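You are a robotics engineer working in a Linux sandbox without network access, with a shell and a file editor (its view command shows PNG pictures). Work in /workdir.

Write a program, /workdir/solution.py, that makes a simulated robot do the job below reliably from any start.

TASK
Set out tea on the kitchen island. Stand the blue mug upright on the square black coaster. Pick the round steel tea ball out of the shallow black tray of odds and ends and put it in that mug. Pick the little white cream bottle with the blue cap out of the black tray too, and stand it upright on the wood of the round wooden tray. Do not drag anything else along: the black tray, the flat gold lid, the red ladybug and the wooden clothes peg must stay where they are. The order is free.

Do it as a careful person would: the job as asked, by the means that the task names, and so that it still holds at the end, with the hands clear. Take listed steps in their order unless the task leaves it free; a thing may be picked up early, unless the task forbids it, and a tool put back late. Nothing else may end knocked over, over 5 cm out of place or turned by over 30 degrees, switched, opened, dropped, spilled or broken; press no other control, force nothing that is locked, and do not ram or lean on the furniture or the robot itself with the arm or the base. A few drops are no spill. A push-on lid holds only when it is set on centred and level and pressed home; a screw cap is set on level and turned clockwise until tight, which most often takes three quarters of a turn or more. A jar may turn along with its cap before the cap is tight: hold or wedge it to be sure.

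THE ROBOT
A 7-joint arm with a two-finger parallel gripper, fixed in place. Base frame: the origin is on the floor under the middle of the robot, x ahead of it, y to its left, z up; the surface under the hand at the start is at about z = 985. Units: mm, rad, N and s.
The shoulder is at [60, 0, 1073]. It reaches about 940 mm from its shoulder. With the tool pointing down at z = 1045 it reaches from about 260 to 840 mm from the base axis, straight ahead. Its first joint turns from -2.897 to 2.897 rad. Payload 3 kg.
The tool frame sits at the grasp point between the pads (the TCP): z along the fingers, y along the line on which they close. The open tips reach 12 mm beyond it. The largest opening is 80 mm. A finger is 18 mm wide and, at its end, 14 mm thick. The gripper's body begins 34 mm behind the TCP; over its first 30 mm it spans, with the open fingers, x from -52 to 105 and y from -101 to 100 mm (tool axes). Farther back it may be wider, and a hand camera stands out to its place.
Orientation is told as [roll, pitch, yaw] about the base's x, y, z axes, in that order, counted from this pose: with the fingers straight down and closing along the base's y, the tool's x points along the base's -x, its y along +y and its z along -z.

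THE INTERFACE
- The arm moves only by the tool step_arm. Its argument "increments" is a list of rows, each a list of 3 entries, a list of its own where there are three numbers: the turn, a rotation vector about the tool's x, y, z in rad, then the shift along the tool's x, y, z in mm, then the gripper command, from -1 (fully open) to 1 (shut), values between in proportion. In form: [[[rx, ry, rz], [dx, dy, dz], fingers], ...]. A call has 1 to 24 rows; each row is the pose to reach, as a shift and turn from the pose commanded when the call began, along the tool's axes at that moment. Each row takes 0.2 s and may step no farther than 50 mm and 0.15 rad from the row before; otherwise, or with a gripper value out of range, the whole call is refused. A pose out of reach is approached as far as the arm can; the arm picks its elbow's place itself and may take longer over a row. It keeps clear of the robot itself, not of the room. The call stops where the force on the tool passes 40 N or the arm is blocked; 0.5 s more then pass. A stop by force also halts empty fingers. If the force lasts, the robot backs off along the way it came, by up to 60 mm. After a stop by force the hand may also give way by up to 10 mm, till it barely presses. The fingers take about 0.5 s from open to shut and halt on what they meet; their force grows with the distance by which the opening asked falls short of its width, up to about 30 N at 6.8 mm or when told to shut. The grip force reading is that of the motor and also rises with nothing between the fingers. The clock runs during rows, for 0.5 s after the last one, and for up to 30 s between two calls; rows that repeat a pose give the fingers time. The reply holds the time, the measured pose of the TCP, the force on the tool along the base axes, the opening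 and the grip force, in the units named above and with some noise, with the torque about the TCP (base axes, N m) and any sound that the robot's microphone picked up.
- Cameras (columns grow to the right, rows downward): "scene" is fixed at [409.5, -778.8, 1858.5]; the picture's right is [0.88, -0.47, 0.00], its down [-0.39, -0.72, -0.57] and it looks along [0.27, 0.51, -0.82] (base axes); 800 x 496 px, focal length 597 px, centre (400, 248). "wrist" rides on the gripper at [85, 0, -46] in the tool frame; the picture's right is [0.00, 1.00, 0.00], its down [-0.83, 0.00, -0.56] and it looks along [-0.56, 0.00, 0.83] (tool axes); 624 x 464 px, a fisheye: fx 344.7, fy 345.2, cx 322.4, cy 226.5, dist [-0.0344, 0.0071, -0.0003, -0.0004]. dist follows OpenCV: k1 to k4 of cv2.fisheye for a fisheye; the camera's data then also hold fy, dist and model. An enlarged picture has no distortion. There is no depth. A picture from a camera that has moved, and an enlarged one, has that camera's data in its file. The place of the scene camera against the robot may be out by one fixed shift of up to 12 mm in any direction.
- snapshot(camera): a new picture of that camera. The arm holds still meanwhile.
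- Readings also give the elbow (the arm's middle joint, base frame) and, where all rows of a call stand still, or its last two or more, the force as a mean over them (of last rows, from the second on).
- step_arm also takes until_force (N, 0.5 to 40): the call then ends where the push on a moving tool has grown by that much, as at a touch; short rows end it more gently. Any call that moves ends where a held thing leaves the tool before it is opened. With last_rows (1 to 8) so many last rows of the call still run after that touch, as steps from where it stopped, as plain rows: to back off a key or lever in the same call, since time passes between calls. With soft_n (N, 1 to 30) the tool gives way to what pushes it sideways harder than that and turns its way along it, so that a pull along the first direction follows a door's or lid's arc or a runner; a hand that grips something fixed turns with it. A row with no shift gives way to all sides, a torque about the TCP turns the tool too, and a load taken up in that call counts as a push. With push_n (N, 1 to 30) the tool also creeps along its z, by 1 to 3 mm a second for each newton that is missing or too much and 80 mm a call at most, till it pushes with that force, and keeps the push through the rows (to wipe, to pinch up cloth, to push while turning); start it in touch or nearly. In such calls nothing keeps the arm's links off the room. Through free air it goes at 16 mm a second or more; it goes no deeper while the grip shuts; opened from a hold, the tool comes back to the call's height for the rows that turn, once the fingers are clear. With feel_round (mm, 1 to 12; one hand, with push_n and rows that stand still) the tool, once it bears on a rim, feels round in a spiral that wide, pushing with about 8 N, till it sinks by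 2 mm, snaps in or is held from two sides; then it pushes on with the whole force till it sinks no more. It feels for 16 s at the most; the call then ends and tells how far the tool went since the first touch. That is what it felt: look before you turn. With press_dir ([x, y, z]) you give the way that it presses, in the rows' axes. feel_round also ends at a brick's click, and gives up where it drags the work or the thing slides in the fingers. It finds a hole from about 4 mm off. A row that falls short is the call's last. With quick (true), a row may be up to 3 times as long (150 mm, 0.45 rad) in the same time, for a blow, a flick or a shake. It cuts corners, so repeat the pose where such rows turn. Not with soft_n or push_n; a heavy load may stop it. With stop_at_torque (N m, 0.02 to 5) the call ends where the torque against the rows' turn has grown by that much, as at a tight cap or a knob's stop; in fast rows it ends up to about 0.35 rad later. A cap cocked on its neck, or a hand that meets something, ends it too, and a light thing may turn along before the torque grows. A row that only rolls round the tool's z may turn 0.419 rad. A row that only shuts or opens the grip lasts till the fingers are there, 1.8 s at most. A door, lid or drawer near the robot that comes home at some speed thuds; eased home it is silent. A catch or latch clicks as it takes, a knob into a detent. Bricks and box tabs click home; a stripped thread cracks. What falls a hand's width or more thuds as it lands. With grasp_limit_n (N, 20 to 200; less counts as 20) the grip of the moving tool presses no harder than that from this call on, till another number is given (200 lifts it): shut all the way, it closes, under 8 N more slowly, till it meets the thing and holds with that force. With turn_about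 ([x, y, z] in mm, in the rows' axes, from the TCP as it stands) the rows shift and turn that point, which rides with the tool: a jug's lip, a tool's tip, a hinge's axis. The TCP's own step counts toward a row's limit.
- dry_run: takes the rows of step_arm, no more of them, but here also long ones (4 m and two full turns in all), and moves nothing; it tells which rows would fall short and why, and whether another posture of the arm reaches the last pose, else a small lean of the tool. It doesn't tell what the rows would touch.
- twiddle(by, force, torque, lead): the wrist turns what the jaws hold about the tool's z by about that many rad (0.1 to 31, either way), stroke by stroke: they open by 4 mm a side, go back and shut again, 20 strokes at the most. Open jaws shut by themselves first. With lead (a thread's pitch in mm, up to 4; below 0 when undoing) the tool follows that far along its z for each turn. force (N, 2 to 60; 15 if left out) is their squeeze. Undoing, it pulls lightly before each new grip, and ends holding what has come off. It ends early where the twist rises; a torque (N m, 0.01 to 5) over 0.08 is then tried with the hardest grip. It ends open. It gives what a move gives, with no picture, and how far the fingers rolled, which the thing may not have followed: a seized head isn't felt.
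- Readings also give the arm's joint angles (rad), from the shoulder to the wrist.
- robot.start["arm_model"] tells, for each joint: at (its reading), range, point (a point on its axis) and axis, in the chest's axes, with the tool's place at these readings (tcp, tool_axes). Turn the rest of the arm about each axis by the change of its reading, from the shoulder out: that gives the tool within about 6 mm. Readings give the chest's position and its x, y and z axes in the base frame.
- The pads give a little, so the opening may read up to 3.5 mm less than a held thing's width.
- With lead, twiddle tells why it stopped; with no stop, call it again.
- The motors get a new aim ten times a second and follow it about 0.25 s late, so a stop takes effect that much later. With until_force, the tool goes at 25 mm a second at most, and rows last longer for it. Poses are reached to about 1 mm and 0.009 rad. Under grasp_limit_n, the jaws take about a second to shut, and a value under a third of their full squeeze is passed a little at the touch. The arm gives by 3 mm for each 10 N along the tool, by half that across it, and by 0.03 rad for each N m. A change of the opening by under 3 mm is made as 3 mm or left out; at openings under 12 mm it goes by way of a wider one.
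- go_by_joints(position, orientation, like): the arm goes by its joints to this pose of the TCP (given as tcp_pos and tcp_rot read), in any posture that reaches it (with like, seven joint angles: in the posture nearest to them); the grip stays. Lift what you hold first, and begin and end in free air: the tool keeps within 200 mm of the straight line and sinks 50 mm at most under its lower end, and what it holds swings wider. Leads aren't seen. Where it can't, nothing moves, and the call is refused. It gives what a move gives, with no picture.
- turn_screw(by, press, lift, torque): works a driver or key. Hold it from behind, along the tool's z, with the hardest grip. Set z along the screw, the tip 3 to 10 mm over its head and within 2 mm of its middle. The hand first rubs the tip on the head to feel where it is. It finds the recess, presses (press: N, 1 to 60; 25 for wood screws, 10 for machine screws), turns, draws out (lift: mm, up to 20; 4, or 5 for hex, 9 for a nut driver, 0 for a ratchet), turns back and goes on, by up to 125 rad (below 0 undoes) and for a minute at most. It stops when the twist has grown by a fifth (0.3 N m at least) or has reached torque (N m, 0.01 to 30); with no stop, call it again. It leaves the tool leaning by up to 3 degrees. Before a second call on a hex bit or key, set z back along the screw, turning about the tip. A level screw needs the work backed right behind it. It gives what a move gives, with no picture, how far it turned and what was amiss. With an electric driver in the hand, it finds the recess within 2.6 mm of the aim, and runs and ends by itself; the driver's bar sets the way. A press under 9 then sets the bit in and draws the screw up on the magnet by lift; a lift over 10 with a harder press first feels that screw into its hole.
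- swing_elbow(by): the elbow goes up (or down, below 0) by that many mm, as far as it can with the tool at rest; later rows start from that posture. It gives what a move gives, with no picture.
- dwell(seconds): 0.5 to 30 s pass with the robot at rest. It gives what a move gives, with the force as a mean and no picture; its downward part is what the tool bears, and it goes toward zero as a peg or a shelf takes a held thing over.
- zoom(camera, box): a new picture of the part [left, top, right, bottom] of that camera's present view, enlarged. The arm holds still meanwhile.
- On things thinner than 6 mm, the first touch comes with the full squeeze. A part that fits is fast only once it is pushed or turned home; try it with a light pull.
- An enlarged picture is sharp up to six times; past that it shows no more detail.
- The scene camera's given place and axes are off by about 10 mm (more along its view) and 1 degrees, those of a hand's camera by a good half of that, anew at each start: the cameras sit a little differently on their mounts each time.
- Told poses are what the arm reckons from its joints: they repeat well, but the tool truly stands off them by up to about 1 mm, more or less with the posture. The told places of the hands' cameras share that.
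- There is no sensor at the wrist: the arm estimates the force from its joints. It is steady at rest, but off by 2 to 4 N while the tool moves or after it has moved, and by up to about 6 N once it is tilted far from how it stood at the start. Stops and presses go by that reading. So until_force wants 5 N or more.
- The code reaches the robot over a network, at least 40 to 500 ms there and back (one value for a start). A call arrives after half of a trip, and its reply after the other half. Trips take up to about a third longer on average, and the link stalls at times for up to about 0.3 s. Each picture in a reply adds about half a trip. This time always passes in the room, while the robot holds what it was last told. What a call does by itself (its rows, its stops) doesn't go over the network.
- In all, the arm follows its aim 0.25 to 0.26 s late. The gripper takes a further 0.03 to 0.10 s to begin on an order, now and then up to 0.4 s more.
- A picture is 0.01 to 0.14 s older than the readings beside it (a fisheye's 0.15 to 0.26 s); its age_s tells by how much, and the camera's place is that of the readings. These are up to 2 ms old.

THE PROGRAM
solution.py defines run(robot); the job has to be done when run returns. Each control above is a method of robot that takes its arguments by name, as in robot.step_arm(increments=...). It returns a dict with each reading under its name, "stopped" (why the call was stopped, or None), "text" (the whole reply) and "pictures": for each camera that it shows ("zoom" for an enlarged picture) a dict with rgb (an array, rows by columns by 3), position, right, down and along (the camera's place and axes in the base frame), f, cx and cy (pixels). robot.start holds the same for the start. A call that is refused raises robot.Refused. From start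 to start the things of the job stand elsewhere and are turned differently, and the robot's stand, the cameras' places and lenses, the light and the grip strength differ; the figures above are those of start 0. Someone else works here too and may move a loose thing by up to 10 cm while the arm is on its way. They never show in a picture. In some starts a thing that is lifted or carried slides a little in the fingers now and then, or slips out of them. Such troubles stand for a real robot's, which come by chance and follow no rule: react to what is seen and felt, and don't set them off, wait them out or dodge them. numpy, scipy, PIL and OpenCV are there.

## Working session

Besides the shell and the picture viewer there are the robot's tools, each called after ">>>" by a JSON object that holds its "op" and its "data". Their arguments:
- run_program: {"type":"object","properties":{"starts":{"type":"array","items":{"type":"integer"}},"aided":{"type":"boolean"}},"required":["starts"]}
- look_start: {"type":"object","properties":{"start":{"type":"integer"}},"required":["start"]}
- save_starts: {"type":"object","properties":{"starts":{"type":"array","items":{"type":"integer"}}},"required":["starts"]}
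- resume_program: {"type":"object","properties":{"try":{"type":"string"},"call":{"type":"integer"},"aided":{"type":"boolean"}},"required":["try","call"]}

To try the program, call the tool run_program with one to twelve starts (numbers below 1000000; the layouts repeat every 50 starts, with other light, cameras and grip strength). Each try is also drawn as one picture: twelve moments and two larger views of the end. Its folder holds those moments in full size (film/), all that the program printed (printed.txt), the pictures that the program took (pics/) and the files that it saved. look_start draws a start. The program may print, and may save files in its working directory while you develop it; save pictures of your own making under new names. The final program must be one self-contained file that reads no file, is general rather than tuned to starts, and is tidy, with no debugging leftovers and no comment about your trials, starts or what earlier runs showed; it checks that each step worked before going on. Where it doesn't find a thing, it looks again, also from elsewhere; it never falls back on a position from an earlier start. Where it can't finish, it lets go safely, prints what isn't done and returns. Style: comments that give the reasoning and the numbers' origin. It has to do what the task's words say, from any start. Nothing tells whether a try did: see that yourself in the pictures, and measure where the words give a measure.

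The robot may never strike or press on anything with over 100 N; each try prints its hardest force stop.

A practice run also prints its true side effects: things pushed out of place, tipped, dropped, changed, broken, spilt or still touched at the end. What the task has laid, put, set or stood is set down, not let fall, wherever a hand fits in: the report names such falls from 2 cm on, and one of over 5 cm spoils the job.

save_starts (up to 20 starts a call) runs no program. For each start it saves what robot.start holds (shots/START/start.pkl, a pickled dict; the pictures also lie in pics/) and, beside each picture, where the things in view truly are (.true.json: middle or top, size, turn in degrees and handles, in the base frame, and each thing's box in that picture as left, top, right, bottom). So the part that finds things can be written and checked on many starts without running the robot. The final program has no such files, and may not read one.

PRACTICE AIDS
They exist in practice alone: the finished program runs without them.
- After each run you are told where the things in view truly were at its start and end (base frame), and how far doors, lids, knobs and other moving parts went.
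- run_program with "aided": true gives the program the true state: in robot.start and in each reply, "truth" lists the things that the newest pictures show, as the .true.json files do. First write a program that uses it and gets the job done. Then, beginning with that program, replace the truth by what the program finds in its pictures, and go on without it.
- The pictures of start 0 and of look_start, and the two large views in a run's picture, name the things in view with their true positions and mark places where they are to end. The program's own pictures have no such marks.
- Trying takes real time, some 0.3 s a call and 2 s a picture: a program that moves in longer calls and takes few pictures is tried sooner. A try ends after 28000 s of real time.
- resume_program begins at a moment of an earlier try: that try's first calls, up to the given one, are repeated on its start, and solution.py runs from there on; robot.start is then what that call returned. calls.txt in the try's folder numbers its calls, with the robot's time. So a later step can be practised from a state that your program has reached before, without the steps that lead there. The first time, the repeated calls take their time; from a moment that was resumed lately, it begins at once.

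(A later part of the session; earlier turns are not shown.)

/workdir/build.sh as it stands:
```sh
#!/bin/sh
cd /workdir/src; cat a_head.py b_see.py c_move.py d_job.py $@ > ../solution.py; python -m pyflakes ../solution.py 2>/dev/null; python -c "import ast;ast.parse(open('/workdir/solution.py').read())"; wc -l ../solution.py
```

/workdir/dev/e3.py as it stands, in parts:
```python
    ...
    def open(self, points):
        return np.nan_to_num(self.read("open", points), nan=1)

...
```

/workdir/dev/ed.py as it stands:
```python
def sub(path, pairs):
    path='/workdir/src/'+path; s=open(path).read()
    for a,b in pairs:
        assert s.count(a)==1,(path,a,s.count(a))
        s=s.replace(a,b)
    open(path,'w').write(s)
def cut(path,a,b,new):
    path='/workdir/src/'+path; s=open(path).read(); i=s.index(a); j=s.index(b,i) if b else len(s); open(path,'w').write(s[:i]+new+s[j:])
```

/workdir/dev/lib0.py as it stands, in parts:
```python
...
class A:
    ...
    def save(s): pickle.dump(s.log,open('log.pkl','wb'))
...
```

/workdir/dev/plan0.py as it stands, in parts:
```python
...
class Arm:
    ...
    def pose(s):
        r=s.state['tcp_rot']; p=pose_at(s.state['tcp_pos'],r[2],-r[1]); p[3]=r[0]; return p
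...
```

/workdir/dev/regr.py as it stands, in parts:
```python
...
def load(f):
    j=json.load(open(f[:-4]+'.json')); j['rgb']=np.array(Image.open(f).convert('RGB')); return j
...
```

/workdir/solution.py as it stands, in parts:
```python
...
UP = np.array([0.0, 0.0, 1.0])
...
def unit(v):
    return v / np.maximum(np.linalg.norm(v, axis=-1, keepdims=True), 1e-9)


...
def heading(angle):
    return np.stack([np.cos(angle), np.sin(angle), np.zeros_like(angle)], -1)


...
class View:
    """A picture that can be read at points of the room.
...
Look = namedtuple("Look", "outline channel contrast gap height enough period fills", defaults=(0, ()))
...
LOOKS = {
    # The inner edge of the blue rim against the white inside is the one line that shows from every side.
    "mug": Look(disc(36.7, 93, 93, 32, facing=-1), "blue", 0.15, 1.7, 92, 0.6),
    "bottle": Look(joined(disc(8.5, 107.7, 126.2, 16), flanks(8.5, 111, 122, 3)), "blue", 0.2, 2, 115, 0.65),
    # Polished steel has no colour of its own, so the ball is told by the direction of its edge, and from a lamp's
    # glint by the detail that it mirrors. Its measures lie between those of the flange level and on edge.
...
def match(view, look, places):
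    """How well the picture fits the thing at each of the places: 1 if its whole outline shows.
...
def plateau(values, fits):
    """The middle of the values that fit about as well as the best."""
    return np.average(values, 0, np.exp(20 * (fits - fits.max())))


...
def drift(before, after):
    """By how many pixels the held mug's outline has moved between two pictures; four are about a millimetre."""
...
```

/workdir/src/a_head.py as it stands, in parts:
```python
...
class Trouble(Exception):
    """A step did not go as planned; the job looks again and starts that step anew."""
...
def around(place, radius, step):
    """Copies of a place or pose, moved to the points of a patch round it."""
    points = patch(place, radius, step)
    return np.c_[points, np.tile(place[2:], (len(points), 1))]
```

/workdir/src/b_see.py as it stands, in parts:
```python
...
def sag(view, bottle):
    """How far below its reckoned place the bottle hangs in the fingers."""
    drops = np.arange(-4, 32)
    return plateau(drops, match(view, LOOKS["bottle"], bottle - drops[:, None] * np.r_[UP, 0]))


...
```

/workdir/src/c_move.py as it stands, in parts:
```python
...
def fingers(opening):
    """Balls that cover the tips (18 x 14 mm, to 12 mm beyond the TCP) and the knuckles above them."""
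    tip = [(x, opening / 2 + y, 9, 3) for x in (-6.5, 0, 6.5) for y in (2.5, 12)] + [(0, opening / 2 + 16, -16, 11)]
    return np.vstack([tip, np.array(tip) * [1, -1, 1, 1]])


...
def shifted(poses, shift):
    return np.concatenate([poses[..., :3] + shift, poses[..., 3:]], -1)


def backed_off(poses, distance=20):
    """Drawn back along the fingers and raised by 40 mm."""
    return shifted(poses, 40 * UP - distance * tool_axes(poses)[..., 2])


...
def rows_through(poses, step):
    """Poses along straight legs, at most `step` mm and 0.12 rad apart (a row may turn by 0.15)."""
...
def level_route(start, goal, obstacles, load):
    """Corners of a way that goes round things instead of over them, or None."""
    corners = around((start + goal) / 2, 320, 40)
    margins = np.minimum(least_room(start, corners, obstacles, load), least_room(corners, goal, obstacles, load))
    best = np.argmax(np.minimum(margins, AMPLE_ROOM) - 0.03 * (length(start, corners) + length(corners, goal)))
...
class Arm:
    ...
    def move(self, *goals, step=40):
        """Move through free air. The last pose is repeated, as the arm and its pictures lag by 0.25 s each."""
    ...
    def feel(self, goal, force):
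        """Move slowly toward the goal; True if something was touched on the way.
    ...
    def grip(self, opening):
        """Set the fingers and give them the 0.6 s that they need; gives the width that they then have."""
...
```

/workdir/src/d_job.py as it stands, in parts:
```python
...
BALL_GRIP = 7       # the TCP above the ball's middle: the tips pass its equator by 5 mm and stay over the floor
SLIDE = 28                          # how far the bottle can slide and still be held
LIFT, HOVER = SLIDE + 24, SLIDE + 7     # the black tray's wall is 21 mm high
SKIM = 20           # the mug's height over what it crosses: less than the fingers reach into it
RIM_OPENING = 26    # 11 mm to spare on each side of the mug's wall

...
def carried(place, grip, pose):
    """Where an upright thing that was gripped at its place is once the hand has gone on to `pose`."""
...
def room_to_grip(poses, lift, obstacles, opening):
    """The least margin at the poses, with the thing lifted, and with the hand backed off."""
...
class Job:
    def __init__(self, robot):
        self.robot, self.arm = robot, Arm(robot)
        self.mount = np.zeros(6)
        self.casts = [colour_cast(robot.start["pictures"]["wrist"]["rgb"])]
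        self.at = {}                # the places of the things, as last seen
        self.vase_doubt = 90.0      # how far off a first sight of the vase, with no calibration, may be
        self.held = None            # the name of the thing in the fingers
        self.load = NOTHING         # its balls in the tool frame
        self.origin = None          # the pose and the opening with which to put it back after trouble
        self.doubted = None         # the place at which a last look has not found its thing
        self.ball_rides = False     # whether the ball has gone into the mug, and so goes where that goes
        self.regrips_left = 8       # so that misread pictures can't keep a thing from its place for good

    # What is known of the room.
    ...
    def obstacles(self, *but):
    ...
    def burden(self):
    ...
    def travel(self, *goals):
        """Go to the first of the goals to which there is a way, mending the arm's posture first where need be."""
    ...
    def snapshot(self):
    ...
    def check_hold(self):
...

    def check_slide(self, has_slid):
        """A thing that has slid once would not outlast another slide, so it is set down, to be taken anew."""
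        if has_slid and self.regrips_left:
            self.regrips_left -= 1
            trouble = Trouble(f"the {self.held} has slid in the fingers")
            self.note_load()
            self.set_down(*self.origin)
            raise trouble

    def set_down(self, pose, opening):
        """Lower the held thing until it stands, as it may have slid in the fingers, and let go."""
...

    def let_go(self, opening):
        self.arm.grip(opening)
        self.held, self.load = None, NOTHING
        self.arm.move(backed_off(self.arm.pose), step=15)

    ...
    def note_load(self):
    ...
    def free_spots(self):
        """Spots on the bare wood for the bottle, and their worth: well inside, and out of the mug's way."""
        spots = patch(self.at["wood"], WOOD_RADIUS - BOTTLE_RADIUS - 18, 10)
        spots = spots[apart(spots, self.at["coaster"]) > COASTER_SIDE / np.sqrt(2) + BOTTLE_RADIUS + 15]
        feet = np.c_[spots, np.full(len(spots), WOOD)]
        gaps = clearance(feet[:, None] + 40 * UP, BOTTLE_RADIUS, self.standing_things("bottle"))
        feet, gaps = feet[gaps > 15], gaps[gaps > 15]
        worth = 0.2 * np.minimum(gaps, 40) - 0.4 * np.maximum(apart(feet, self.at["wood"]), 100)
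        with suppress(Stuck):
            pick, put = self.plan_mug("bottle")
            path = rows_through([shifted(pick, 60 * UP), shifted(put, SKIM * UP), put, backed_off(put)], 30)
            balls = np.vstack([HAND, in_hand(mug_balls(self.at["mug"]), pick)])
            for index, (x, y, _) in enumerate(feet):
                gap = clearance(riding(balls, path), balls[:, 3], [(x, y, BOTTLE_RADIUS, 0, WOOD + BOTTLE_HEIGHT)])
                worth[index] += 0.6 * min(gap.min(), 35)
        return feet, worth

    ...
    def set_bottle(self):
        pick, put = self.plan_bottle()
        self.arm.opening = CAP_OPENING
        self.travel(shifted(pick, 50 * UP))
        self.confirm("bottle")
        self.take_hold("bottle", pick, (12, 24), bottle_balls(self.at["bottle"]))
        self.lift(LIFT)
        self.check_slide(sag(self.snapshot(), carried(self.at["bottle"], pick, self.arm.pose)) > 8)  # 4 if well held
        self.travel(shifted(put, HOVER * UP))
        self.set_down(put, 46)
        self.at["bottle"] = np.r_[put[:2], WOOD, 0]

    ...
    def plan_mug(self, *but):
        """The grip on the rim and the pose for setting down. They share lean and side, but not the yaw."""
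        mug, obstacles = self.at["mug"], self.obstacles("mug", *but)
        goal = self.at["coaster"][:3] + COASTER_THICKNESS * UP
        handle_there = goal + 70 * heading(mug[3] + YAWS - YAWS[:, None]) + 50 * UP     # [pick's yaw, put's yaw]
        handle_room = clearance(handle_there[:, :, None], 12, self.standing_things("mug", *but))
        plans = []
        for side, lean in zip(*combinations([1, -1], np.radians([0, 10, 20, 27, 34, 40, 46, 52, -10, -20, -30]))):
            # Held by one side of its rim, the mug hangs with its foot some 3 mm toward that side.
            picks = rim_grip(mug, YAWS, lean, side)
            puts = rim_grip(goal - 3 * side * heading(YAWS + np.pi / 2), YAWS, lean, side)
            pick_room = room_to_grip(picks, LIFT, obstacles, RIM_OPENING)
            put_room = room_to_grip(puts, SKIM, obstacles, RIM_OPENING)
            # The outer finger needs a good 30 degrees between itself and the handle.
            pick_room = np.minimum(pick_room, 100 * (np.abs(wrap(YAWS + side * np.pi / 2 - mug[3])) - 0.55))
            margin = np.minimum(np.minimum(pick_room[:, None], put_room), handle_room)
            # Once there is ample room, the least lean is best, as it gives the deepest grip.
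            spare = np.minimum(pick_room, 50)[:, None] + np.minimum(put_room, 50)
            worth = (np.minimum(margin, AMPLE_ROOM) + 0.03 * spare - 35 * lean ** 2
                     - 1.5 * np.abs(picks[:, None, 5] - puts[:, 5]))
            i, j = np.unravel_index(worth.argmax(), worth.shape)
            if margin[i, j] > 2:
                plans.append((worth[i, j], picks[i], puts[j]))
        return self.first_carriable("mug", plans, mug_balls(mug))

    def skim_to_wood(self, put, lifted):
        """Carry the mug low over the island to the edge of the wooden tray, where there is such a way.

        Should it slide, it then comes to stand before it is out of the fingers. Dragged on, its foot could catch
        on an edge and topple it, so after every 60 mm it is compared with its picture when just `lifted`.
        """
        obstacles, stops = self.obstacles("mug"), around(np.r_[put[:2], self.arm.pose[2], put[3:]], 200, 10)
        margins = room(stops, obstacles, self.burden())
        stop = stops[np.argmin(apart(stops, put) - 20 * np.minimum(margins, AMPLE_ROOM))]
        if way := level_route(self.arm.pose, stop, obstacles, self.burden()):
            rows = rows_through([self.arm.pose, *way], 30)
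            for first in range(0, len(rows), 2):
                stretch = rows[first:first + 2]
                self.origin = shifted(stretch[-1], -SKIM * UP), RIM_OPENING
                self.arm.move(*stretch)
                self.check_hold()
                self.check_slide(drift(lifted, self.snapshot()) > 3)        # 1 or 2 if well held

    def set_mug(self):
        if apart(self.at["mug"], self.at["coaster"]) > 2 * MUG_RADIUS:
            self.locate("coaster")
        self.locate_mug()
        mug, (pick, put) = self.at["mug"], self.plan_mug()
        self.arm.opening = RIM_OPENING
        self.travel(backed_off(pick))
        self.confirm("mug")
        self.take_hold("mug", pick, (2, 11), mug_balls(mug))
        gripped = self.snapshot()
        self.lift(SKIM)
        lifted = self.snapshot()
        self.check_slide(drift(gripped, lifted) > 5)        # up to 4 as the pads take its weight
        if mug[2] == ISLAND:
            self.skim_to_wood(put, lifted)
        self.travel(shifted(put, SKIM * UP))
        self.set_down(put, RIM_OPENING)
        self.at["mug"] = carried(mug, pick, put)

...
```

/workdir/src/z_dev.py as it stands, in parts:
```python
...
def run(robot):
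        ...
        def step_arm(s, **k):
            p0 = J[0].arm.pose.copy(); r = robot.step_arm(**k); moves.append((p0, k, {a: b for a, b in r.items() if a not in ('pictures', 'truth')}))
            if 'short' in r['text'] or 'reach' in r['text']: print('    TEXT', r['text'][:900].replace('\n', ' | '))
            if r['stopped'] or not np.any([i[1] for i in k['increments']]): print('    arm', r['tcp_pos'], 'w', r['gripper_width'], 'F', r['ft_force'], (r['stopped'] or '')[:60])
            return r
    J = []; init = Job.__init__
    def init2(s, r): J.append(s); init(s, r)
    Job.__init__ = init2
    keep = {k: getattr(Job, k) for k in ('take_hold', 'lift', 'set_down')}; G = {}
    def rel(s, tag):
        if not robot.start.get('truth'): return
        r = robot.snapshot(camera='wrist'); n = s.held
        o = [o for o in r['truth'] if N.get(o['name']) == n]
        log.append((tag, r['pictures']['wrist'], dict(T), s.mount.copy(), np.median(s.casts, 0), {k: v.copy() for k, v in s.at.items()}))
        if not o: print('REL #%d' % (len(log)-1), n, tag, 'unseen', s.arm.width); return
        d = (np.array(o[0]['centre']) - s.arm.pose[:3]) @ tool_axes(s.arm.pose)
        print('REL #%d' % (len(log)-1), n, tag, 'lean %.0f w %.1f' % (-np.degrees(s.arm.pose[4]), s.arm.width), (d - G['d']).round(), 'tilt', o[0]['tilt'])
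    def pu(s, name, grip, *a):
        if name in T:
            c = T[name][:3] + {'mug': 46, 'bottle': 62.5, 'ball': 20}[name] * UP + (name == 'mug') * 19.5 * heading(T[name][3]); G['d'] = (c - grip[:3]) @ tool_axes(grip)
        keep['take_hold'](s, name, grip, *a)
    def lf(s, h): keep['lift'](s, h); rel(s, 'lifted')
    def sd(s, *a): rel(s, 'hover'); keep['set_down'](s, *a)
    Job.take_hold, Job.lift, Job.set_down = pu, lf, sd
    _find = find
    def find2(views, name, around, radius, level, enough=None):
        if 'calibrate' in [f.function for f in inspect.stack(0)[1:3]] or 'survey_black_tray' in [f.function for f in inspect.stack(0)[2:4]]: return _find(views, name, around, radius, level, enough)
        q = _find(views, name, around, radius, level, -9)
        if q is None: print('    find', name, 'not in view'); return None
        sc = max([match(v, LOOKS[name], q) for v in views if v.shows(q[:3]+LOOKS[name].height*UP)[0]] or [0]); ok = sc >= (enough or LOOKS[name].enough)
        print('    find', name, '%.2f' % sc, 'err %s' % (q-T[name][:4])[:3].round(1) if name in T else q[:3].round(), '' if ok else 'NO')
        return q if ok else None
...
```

View /workdir/dev/held43.png

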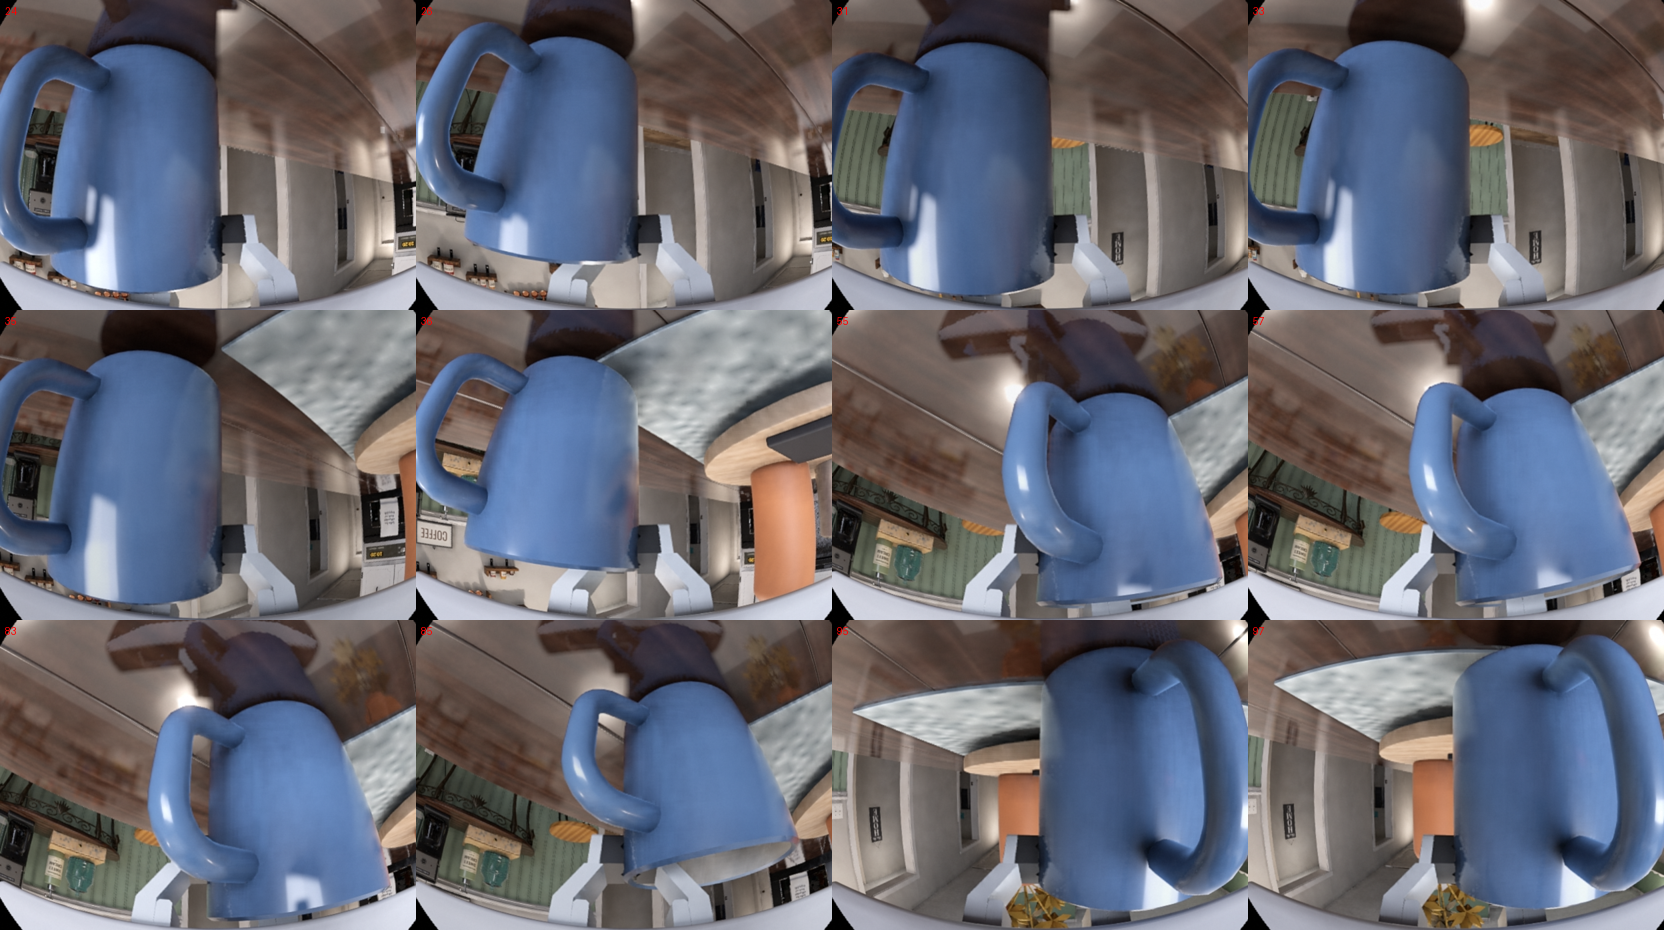

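```bash
cd /workdir && cat > dev/rimdata.py <<'EOF'
import sys, glob, pickle, numpy as np
sys.path.insert(0,'/workdir')
import solution as S
out=[]
for f in sorted(glob.glob('runs/03[1-9]_*/log.pkl')+glob.glob('runs/04[0-9]_*/log.pkl')):
    try: log=pickle.load(open(f,'rb'))
    except Exception as e: print(f,e); continue
    g=None
    for i,(tag,pic,T,mount,cast,at) in enumerate(log):
        if 'mug' not in T: continue
        if tag.startswith('confirm<set_mug'): g=None; continue
        if tag.startswith('set_mug') and g is None: g=log[i]
        if g is not None and (tag.startswith('set_mug') or tag.startswith('skim')):
            p=dict(pic); 
            for k in ('position','right','down','along'): p[k]=g[1][k]
            dz=(T['mug'][2]-pic['position'][2])-(g[2]['mug'][2]-g[1]['position'][2])
            lean=np.degrees(np.arcsin(-pic['along'][2]))-56
            out.append(dict(f=f[5:-8],i=i,first=log[i] is g,pic=p,gpic=g[1],mount=mount,cast=cast,mug=g[5]['mug'],dz=dz,tilt=T['mug'][4],lean=-lean))
pickle.dump(out,open('dev/rims.pkl','wb')); print(len(out))
EOF
python3 dev/rimdata.py; cat > dev/rimtest.py <<'EOF'
import sys, pickle, numpy as np
sys.path.insert(0,'/workdir')
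from solution import *
D=pickle.load(open('/workdir/dev/rims.pkl','rb'))
def lip(places, eye):
    to_eye = eye - places[..., None, :3]
    out = heading(np.arctan2(to_eye[..., 1], to_eye[..., 0]) + np.linspace(-1, 1, 21))
    points = places[..., None, :3] + 38.5 * out + 92.5 * UP
    return points, unit(np.cross(eye - points, np.cross(UP, out)))
L={'mug':LOOKS['mug'],'lip':Look(lip,'blue',0.15,2.5,92,0.4),'lip4':Look(lip,'blue',0.3,4,92,0.4)}
drops=np.arange(-8,32); rows=[]
for d in D:
    v=View(d['pic'],d['cast'],d['mount']); r=[]
    for k,l in L.items():
        m=match(v,l,d['mug']-drops[:,None]*np.r_[UP,0]); r+=[plateau(drops,m),m.max()]
    dr=drift(View(d['gpic'],d['cast'],d['mount']),v)
    rows.append([d['first'],d['dz'],d['tilt'],d['lean'],dr]+r)
rows=np.array(rows); np.save('/workdir/dev/rimrows.npy',rows)
held=rows[:,1]>-6.5
for j,k in enumerate(L):
    s=rows[:,5+2*j]; q=rows[:,6+2*j]
    print(k,'held',held.sum(),np.percentile(s[held],[0,1,10,50,90,99,100]).round(1),'score',np.percentile(q[held],[0,5,50]).round(2),'| slid',(~held).sum(),np.sort(s[~held]).round(0))
for d,r in zip(D,rows):
    if r[1]<-6.5 or r[7]>5 or r[9]>5: print(d['f'],d['i'],'dz %.0f tilt %.0f lean %.0f drift %.1f'%tuple(r[1:5]),r[5:].round(2))
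EOF
python3 dev/rimtest.py
```

```text
272
mug held 256 [-6.5 -5.2 -2.3  2.9  9.2 11.1 12.2] score [-0.02  0.05  0.19] | slid 16 [-4. -0.  5.  7.  8.  8.  8.  9. 10. 12. 12. 18. 18. 18. 19. 19.]
lip held 256 [-7.3 -5.8 -3.  -0.2  9.9 18.2 19.8] score [0.1  0.18 0.46] | slid 16 [-8. -6.  3.  5.  6.  7.  8.  9.  9. 10. 10. 17. 18. 18. 18. 19.]
lip4 held 256 [-6.2 -5.6 -2.6  0.7  9.8 17.5 18.7] score [0.06 0.13 0.43] | slid 16 [-7. -7.  4.  5.  6.  7.  8.  9.  9. 10. 12. 17. 18. 18. 19. 19.]
032_start213 25 dz -10 tilt 3 lean 20 drift 9.8 [-4.43  0.27 -8.    1.   -6.98  1.  ]
032_start213 32 dz 0 tilt 2 lean 20 drift 0.0 [5.99 0.07 6.74 0.13 3.54 0.13]
032_start213 33 dz 1 tilt 2 lean 21 drift 0.0 [7.95 0.07 7.59 0.13 3.24 0.13]
032_start269 24 dz 0 tilt 2 lean 40 drift 0.0 [10.45  0.04  6.81  0.2   5.79  0.15]
032_start310 30 dz -16 tilt 15 lean 34 drift 16.2 [-0.44  0.16 -5.93  0.72 -6.69  0.87]
032_start368 24 dz 0 tilt 2 lean 40 drift 0.0 [ 7.39  0.07 15.94  0.18 17.63  0.14]
032_start368 25 dz 0 tilt 2 lean 40 drift 1.9 [4.19 0.12 4.9  0.23 5.87 0.15]
032_start410 44 dz 0 tilt 2 lean 34 drift 0.0 [4.09 0.13 2.99 0.22 7.62 0.11]
033_start112 22 dz 0 tilt 0 lean 20 drift 0.0 [3.14 0.14 6.49 0.31 3.3  0.33]
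033_start451 26 dz 0 tilt 1 lean 27 drift 0.0 [10.65  0.14 10.25  0.36 10.42  0.3 ]
033_start451 28 dz -2 tilt 2 lean 27 drift 1.0 [10.45  0.13  9.8   0.34 10.06  0.29]
033_start451 29 dz -4 tilt 4 lean 27 drift 4.1 [ 8.    0.12  9.46  0.32 10.9   0.24]
033_start451 34 dz 0 tilt 1 lean 20 drift 0.0 [ 7.12  0.07 13.4   0.26 12.61  0.17]
033_start451 36 dz -3 tilt 2 lean 20 drift 1.4 [ 7.6   0.09 13.11  0.23 12.88  0.16]
033_start451 37 dz -1 tilt 2 lean 20 drift 1.9 [ 7.92  0.07 12.89  0.22 12.55  0.16]
033_start457 22 dz 0 tilt 0 lean 20 drift 0.0 [4.81 0.13 6.08 0.29 3.26 0.24]
033_start457 25 dz -2 tilt 2 lean 20 drift 5.1 [4.73 0.14 6.19 0.29 4.2  0.32]
035_start112 26 dz 0 tilt 0 lean 20 drift 0.0 [2.89 0.15 5.3  0.31 3.14 0.27]
035_start213 22 dz 0 tilt 0 lean 21 drift 0.0 [ 6.81  0.1  12.8   0.31 13.41  0.23]
035_start213 24 dz -3 tilt 2 lean 20 drift 2.7 [ 8.12  0.09 12.51  0.29 13.01  0.19]
035_start213 25 dz -16 tilt 5 lean 20 drift 8.6 [11.65  0.19 10.    0.6  11.53  0.58]
035_start213 30 dz 0 tilt 0 lean 21 drift 0.0 [12.24  0.13 19.83  0.26 13.62  0.17]
035_start213 32 dz -4 tilt 2 lean 20 drift 1.4 [11.15  0.12 17.3   0.23  9.22  0.19]
035_start213 33 dz -2 tilt 2 lean 20 drift 1.9 [11.06  0.12 11.94  0.19  7.01  0.19]
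035_start213 34 dz -4 tilt 2 lean 20 drift 2.7 [10.96  0.12 10.98  0.2   6.76  0.19]
035_start213 35 dz -4 tilt 2 lean 20 drift 3.7 [10.31  0.1   8.78  0.19  5.7   0.19]
035_start213 36 dz -4 tilt 2 lean 20 drift 4.1 [9.73 0.12 7.7  0.21 5.41 0.19]
035_start213 37 dz -4 tilt 2 lean 20 drift 4.1 [9.71 0.12 8.17 0.2  5.85 0.19]
035_start310 34 dz -14 tilt 5 lean 40 drift 11.0 [7.27 0.37 5.56 0.94 6.06 0.89]
035_start501 39 dz 0 tilt 0 lean 27 drift 0.0 [9.58 0.15 8.97 0.41 9.59 0.36]
035_start501 41 dz -3 tilt 2 lean 27 drift 2.9 [9.19 0.17 9.8  0.42 9.85 0.37]
035_start501 42 dz -3 tilt 2 lean 27 drift 3.7 [ 9.13  0.16 10.09  0.41 10.53  0.36]
035_start501 43 dz -4 tilt 2 lean 27 drift 3.7 [7.11 0.16 9.35 0.4  9.95 0.34]
035_start501 44 dz -13 tilt 4 lean 27 drift 8.3 [ 7.6   0.24 10.21  0.54 10.41  0.48]
035_start501 49 dz 0 tilt 0 lean 20 drift 0.0 [ 7.57  0.08 10.74  0.24  9.57  0.16]
035_start501 51 dz -22 tilt 10 lean 20 drift 7.4 [12.1   0.14  8.37  0.44  8.98  0.43]
035_start501 56 dz 0 tilt 0 lean 20 drift 0.0 [ 6.63  0.1  10.85  0.25  9.78  0.22]
035_start501 58 dz -4 tilt 2 lean 20 drift 3.8 [ 7.38  0.09 12.9   0.27 11.85  0.25]
035_start501 59 dz -3 tilt 2 lean 20 drift 3.8 [ 8.29  0.09 12.71  0.27 11.38  0.24]
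035_start501 60 dz -3 tilt 2 lean 20 drift 3.7 [ 8.68  0.1  13.27  0.28 11.5   0.23]
035_start501 61 dz -4 tilt 2 lean 20 drift 3.8 [ 7.66  0.07 13.16  0.28 11.39  0.23]
035_start501 62 dz -3 tilt 2 lean 20 drift 4.6 [ 9.17  0.1  15.12  0.33 13.21  0.26]
035_start509 23 dz 0 tilt 1 lean 34 drift 0.0 [2.56 0.18 9.25 0.39 9.64 0.31]
035_start509 25 dz -4 tilt 2 lean 34 drift 1.0 [3.16 0.17 9.01 0.37 9.26 0.27]
035_start509 26 dz -3 tilt 2 lean 34 drift 1.0 [2.05 0.19 7.76 0.29 8.46 0.24]
035_start509 27 dz -4 tilt 2 lean 34 drift 1.4 [6.08 0.11 8.93 0.29 8.82 0.23]
035_start509 28 dz -3 tilt 2 lean 34 drift 1.0 [7.34 0.11 8.7  0.32 9.5  0.24]
035_start509 29 dz -3 tilt 2 lean 34 drift 1.9 [3.91 0.17 8.99 0.3  8.81 0.25]
035_start509 30 dz -4 tilt 2 lean 34 drift 1.9 [4.38 0.19 9.09 0.36 9.29 0.31]
035_start509 31 dz -3 tilt 2 lean 34 drift 2.7 [5.53 0.15 9.19 0.33 9.23 0.3 ]
035_start509 32 dz -3 tilt 2 lean 34 drift 2.7 [7.38 0.18 9.59 0.38 9.46 0.3 ]
035_start509 33 dz -3 tilt 2 lean 34 drift 2.3 [ 3.69  0.15 10.29  0.27 10.16  0.21]
035_start509 34 dz -3 tilt 2 lean 34 drift 2.7 [ 3.45  0.15  9.49  0.25 10.04  0.19]
035_start509 35 dz -3 tilt 2 lean 34 drift 2.7 [3.15 0.14 8.75 0.24 9.34 0.19]
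035_start509 36 dz -2 tilt 1 lean 34 drift 2.3 [3.41 0.13 8.93 0.27 9.65 0.19]
040_start39 33 dz -12 tilt 7 lean 21 drift 6.0 [7.67 0.17 2.77 1.   4.36 0.98]
045_start43 26 dz -18 tilt 6 lean 40 drift 10.5 [7.69 0.38 7.36 1.   7.18 1.  ]
045_start43 36 dz -22 tilt 11 lean 40 drift 15.6 [9.7  0.32 8.66 1.   8.28 1.  ]
045_start43 50 dz -13 tilt 6 lean 20 drift 13.4 [8.66 0.4  9.19 1.   9.47 1.  ]
045_start43 85 dz -19 tilt 2 lean 20 drift 19.1 [17.89  0.76 17.07  1.   17.57  1.  ]
045_start43 86 dz -26 tilt 8 lean 21 drift 16.2 [19.16  0.46 18.63  1.   18.85  1.  ]
045_start43 87 dz -26 tilt 8 lean 21 drift 16.1 [18.6   0.46 18.42  1.   18.53  1.  ]
045_start43 88 dz -26 tilt 8 lean 21 drift 16.5 [18.16  0.46 18.04  1.   17.57  0.97]
045_start43 89 dz -27 tilt 9 lean 20 drift 16.4 [17.84  0.41 18.03  1.   17.39  0.98]
045_start46 26 dz -7 tilt 3 lean 35 drift 5.5 [4.66 0.48 4.65 0.94 5.08 0.91]
045_start47 25 dz 0 tilt 0 lean 20 drift 0.0 [ 9.65  0.07 18.22  0.31 17.74  0.23]
045_start47 27 dz -3 tilt 2 lean 20 drift 1.9 [ 9.33  0.1  19.15  0.21 18.68  0.19]
045_start47 28 dz -3 tilt 2 lean 20 drift 2.9 [ 9.67  0.1  18.15  0.21 16.29  0.15]
045_start47 29 dz -3 tilt 2 lean 20 drift 2.9 [ 9.81  0.1  15.25  0.16 17.34  0.14]
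045_start47 30 dz -2 tilt 2 lean 20 drift 3.3 [10.23  0.09 13.94  0.16 15.16  0.13]
045_start47 31 dz -2 tilt 2 lean 20 drift 3.7 [10.45  0.09 13.23  0.14 15.69  0.13]
```

```bash
cd /workdir/dev && python3 - <<'EOF'
from ed import *
cut('d_job.py','    def check_slide(self, has_slid):','    def let_go(self, opening):','''    def check_slide(self, leeway):
        """Feel how low the held thing hangs, as a mere settling in the pads can look like a slide in a picture.

        A thing that has slid once would not outlast another slide, so it is let go, to be taken anew.
        """
        raised, (grip, opening) = self.arm.pose, self.origin
        self.touch_down(grip)
        if self.arm.pose[2] - grip[2] > leeway:
            trouble = Trouble(f"the {self.held} has slid in the fingers")
            self.note_load()
            self.let_go(opening)
            raise trouble
        self.arm.move(raised, step=12)
        self.check_hold()

    def touch_down(self, pose):
        """Lower the held thing until it stands, which is above the pose if it has slid in the fingers."""
        self.check_hold()
        if not self.arm.feel(shifted(pose, -14 * UP), 7 if self.held == "mug" else 5):
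            raise Trouble(f"nothing bears the {self.held} here")

''')
sub('d_job.py', [
('''        self.regrips_left = 8       # so that misread pictures can't keep a thing from its place for good
''',''),
('''        self.check_slide(sag(self.snapshot(), carried(self.at["bottle"], pick, self.arm.pose)) > 8)  # 4 if well held
        self.travel(shifted(put, HOVER * UP))
        self.set_down(put, 46)
''','''        if sag(self.snapshot(), carried(self.at["bottle"], pick, self.arm.pose)) > 8:       # up to 4 if well held
            self.check_slide(4)
        self.travel(shifted(put, HOVER * UP))
        self.touch_down(put)
        self.let_go(46)
'''),
('''    def skim_to_wood(self, put, lifted):''','''    def skim_to_wood(self, put, well_held):'''),
('''so after every 60 mm it is compared with its picture when just `lifted`.''','''so after every 60 mm it is compared with the picture `well_held`.'''),
('''                self.check_slide(drift(lifted, self.snapshot()) > 3)        # 1 or 2 if well held
''','''                if drift(well_held, view := self.snapshot()) > 3.5:     # the grain alone makes 1 or 2
                    self.check_slide(MUG_LEEWAY)
                    well_held = view
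'''),
('''        self.check_slide(drift(gripped, lifted) > 5)        # up to 4 as the pads take its weight
''','''        if drift(gripped, lifted) > 5:      # up to 4 as the pads take its weight
            self.check_slide(MUG_LEEWAY)
'''),
('''        self.travel(shifted(put, SKIM * UP))
        self.set_down(put, RIM_OPENING)
''','''        self.travel(shifted(put, SLIDE * UP))       # so high that no slide lets its foot catch the coaster's edge
        self.touch_down(put)
        self.let_go(RIM_OPENING)
'''),
('''put_room = room_to_grip(puts, SKIM, obstacles, RIM_OPENING)''','''put_room = room_to_grip(puts, SLIDE, obstacles, RIM_OPENING)'''),
('''shifted(put, SKIM * UP), put, backed_off(put)], 30)''','''shifted(put, SLIDE * UP), put, backed_off(put)], 30)'''),
('''# how far the bottle can slide and still be held''','''# how far the bottle or the mug can slide and still be held'''),
('''RIM_OPENING = 26 ''','''MUG_LEEWAY = 8      # tilting in the pads, a well held mug touches down up to 6 mm early; a slid one 10 or more
RIM_OPENING = 26 '''),
])
EOF
cd /workdir && sed -i "s/keep = {k: getattr(Job, k) for k in ('take_hold', 'lift', 'set_down')}/keep = {k: getattr(Job, k) for k in ('take_hold', 'lift', 'touch_down')}/; s/def sd(s, \*a): rel(s, 'hover'); keep\['set_down'\](s, \*a)/def sd(s, *a): rel(s, 'hover'); keep['touch_down'](s, *a); print('TOUCH', s.held, '%.1f' % (s.arm.pose[2] - a[0][2]))/; s/Job.take_hold, Job.lift, Job.set_down = pu, lf, sd/Job.take_hold, Job.lift, Job.touch_down = pu, lf, sd/" src/z_dev.py && grep -n "set_down" src/*.py; ./build.sh z_dev.py; for s in 47 97 55 58 46; do echo "== $s"; grep "DRIFT\|Trouble\|REL.*mug" runs/045_start$s/out.txt | cut -c1-70 | tr '\n' ';'; echo; done
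```

```text
1468 ../solution.py
== 47
REL #26 mug lifted lean 20 w 6.2 [ 1. -1.  0.] tilt 2;DRIFT 1.9;DRIFT 1.0;DRIFT 1.0;DRIFT 1.9;DRIFT 1.9;REL #32 mug hover lean 20 w 6.1 [ 0. -1. -0.] tilt 2;
== 97
REL #28 mug lifted lean 20 w 6.1 [-0. -2.  1.] tilt 2;DRIFT 1.0;DRIFT 1.0;DRIFT 1.0;DRIFT 1.0;DRIFT 1.0;REL #34 mug hover lean 20 w 6.1 [ 1. -2.  1.] tilt 2;
== 55
REL #24 mug lifted lean 20 w 6.1 [ 2. -0.  2.] tilt 2;DRIFT 0.0;DRIFT 0.0;DRIFT 0.0;DRIFT 0.0;DRIFT 0.0;DRIFT 0.5;DRIFT 1.0;REL #32 mug hover lean 20 w 6.1 [ 1. -0.  3.] tilt 3;
== 58
REL #24 mug lifted lean 10 w 5.8 [ 0. -2.  1.] tilt 2;DRIFT 2.3;DRIFT 0.0;DRIFT 1.0;DRIFT 1.0;DRIFT 1.0;DRIFT 1.0;DRIFT 1.0;DRIFT 1.0;DRIFT 1.0;DRIFT 1.0;REL #35 mug hover lean 10 w 5.8 [ 0. -4.  1.] tilt 2;
== 46
REL #24 mug lifted lean 34 w 6.2 [-0.  3.  2.] tilt 2;DRIFT 1.0;DRIFT 4.6;REL #27 mug hover lean 34 w 6.0 [0. 3. 5.] tilt 3;Trouble: the mug has slid in the fingers;REL #32 mug lifted lean 34 w 6.2 [-1.  2.  2.] tilt 2;DRIFT 1.0;DRIFT 1.0;DRIFT 1.9;DRIFT 1.9;DRIFT 2.7;DRIFT 2.7;DRIFT 2.9;DRIFT 3.7;REL #41 mug hover lean 34 w 6.2 [-1.  2.  1.] tilt 1;Trouble: the mug has slid in the fingers;REL #46 mug lifted lean 34 w 5.9 [-3.  3. -2.] tilt 5;DRIFT 3.7;DRIFT 1.0;DRIFT 1.0;DRIFT 1.4;DRIFT 1.9;DRIFT 2.7;REL #53 mug hover lean 34 w 5.7 [-3.  2. -1.] tilt 7;REL #59 mug lifted lean 33 w 5.9 [1. 2. 2.] tilt 2;DRIFT 1.0;REL #61 mug hover lean 34 w 5.9 [1. 3. 2.] tilt 2;
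```

```bash
cd /workdir/dev && python3 - <<'EOF'
from ed import *
sub('d_job.py', [
('''        obstacles, stops = self.obstacles("mug"), around(np.r_[put[:2], self.arm.pose[2], put[3:]], 200, 10)
''','''        obstacles, start = self.obstacles("mug"), shifted(self.origin[0], SKIM * UP)
        stops = around(np.r_[put[:2], start[2], put[3:]], 200, 10)
'''),
('''        if way := level_route(self.arm.pose, stop, obstacles, self.burden()):
            rows = rows_through([self.arm.pose, *way], 30)
''','''        if way := level_route(start, stop, obstacles, self.burden()):
            rows = rows_through([start, *way], 30)
'''),
])
EOF
cd /workdir && ./build.sh z_dev.py && cat > dev/brief.sh <<'EOF'
#!/bin/sh
for d in /workdir/runs/$1_*; do echo "== $(basename $d)"; grep "DRIFT\|Trouble\|TOUCH\|SAG\|REL.*hover\|Stopping\|Surveying\|Not done\|Traceback\|~ coaster\|~ vase\|~ candle\|~ lady\|~ peg\|~ lid" $d/out.txt | sed 's/DRIFT /d/; s/REL #[0-9]* //; s/ hover lean//; s/Trouble: the /!/' | cut -c1-70 | tr '\n' ';' | tr -s ' '; echo; done
EOF
chmod +x dev/brief.sh
```

```text
1469 ../solution.py
```

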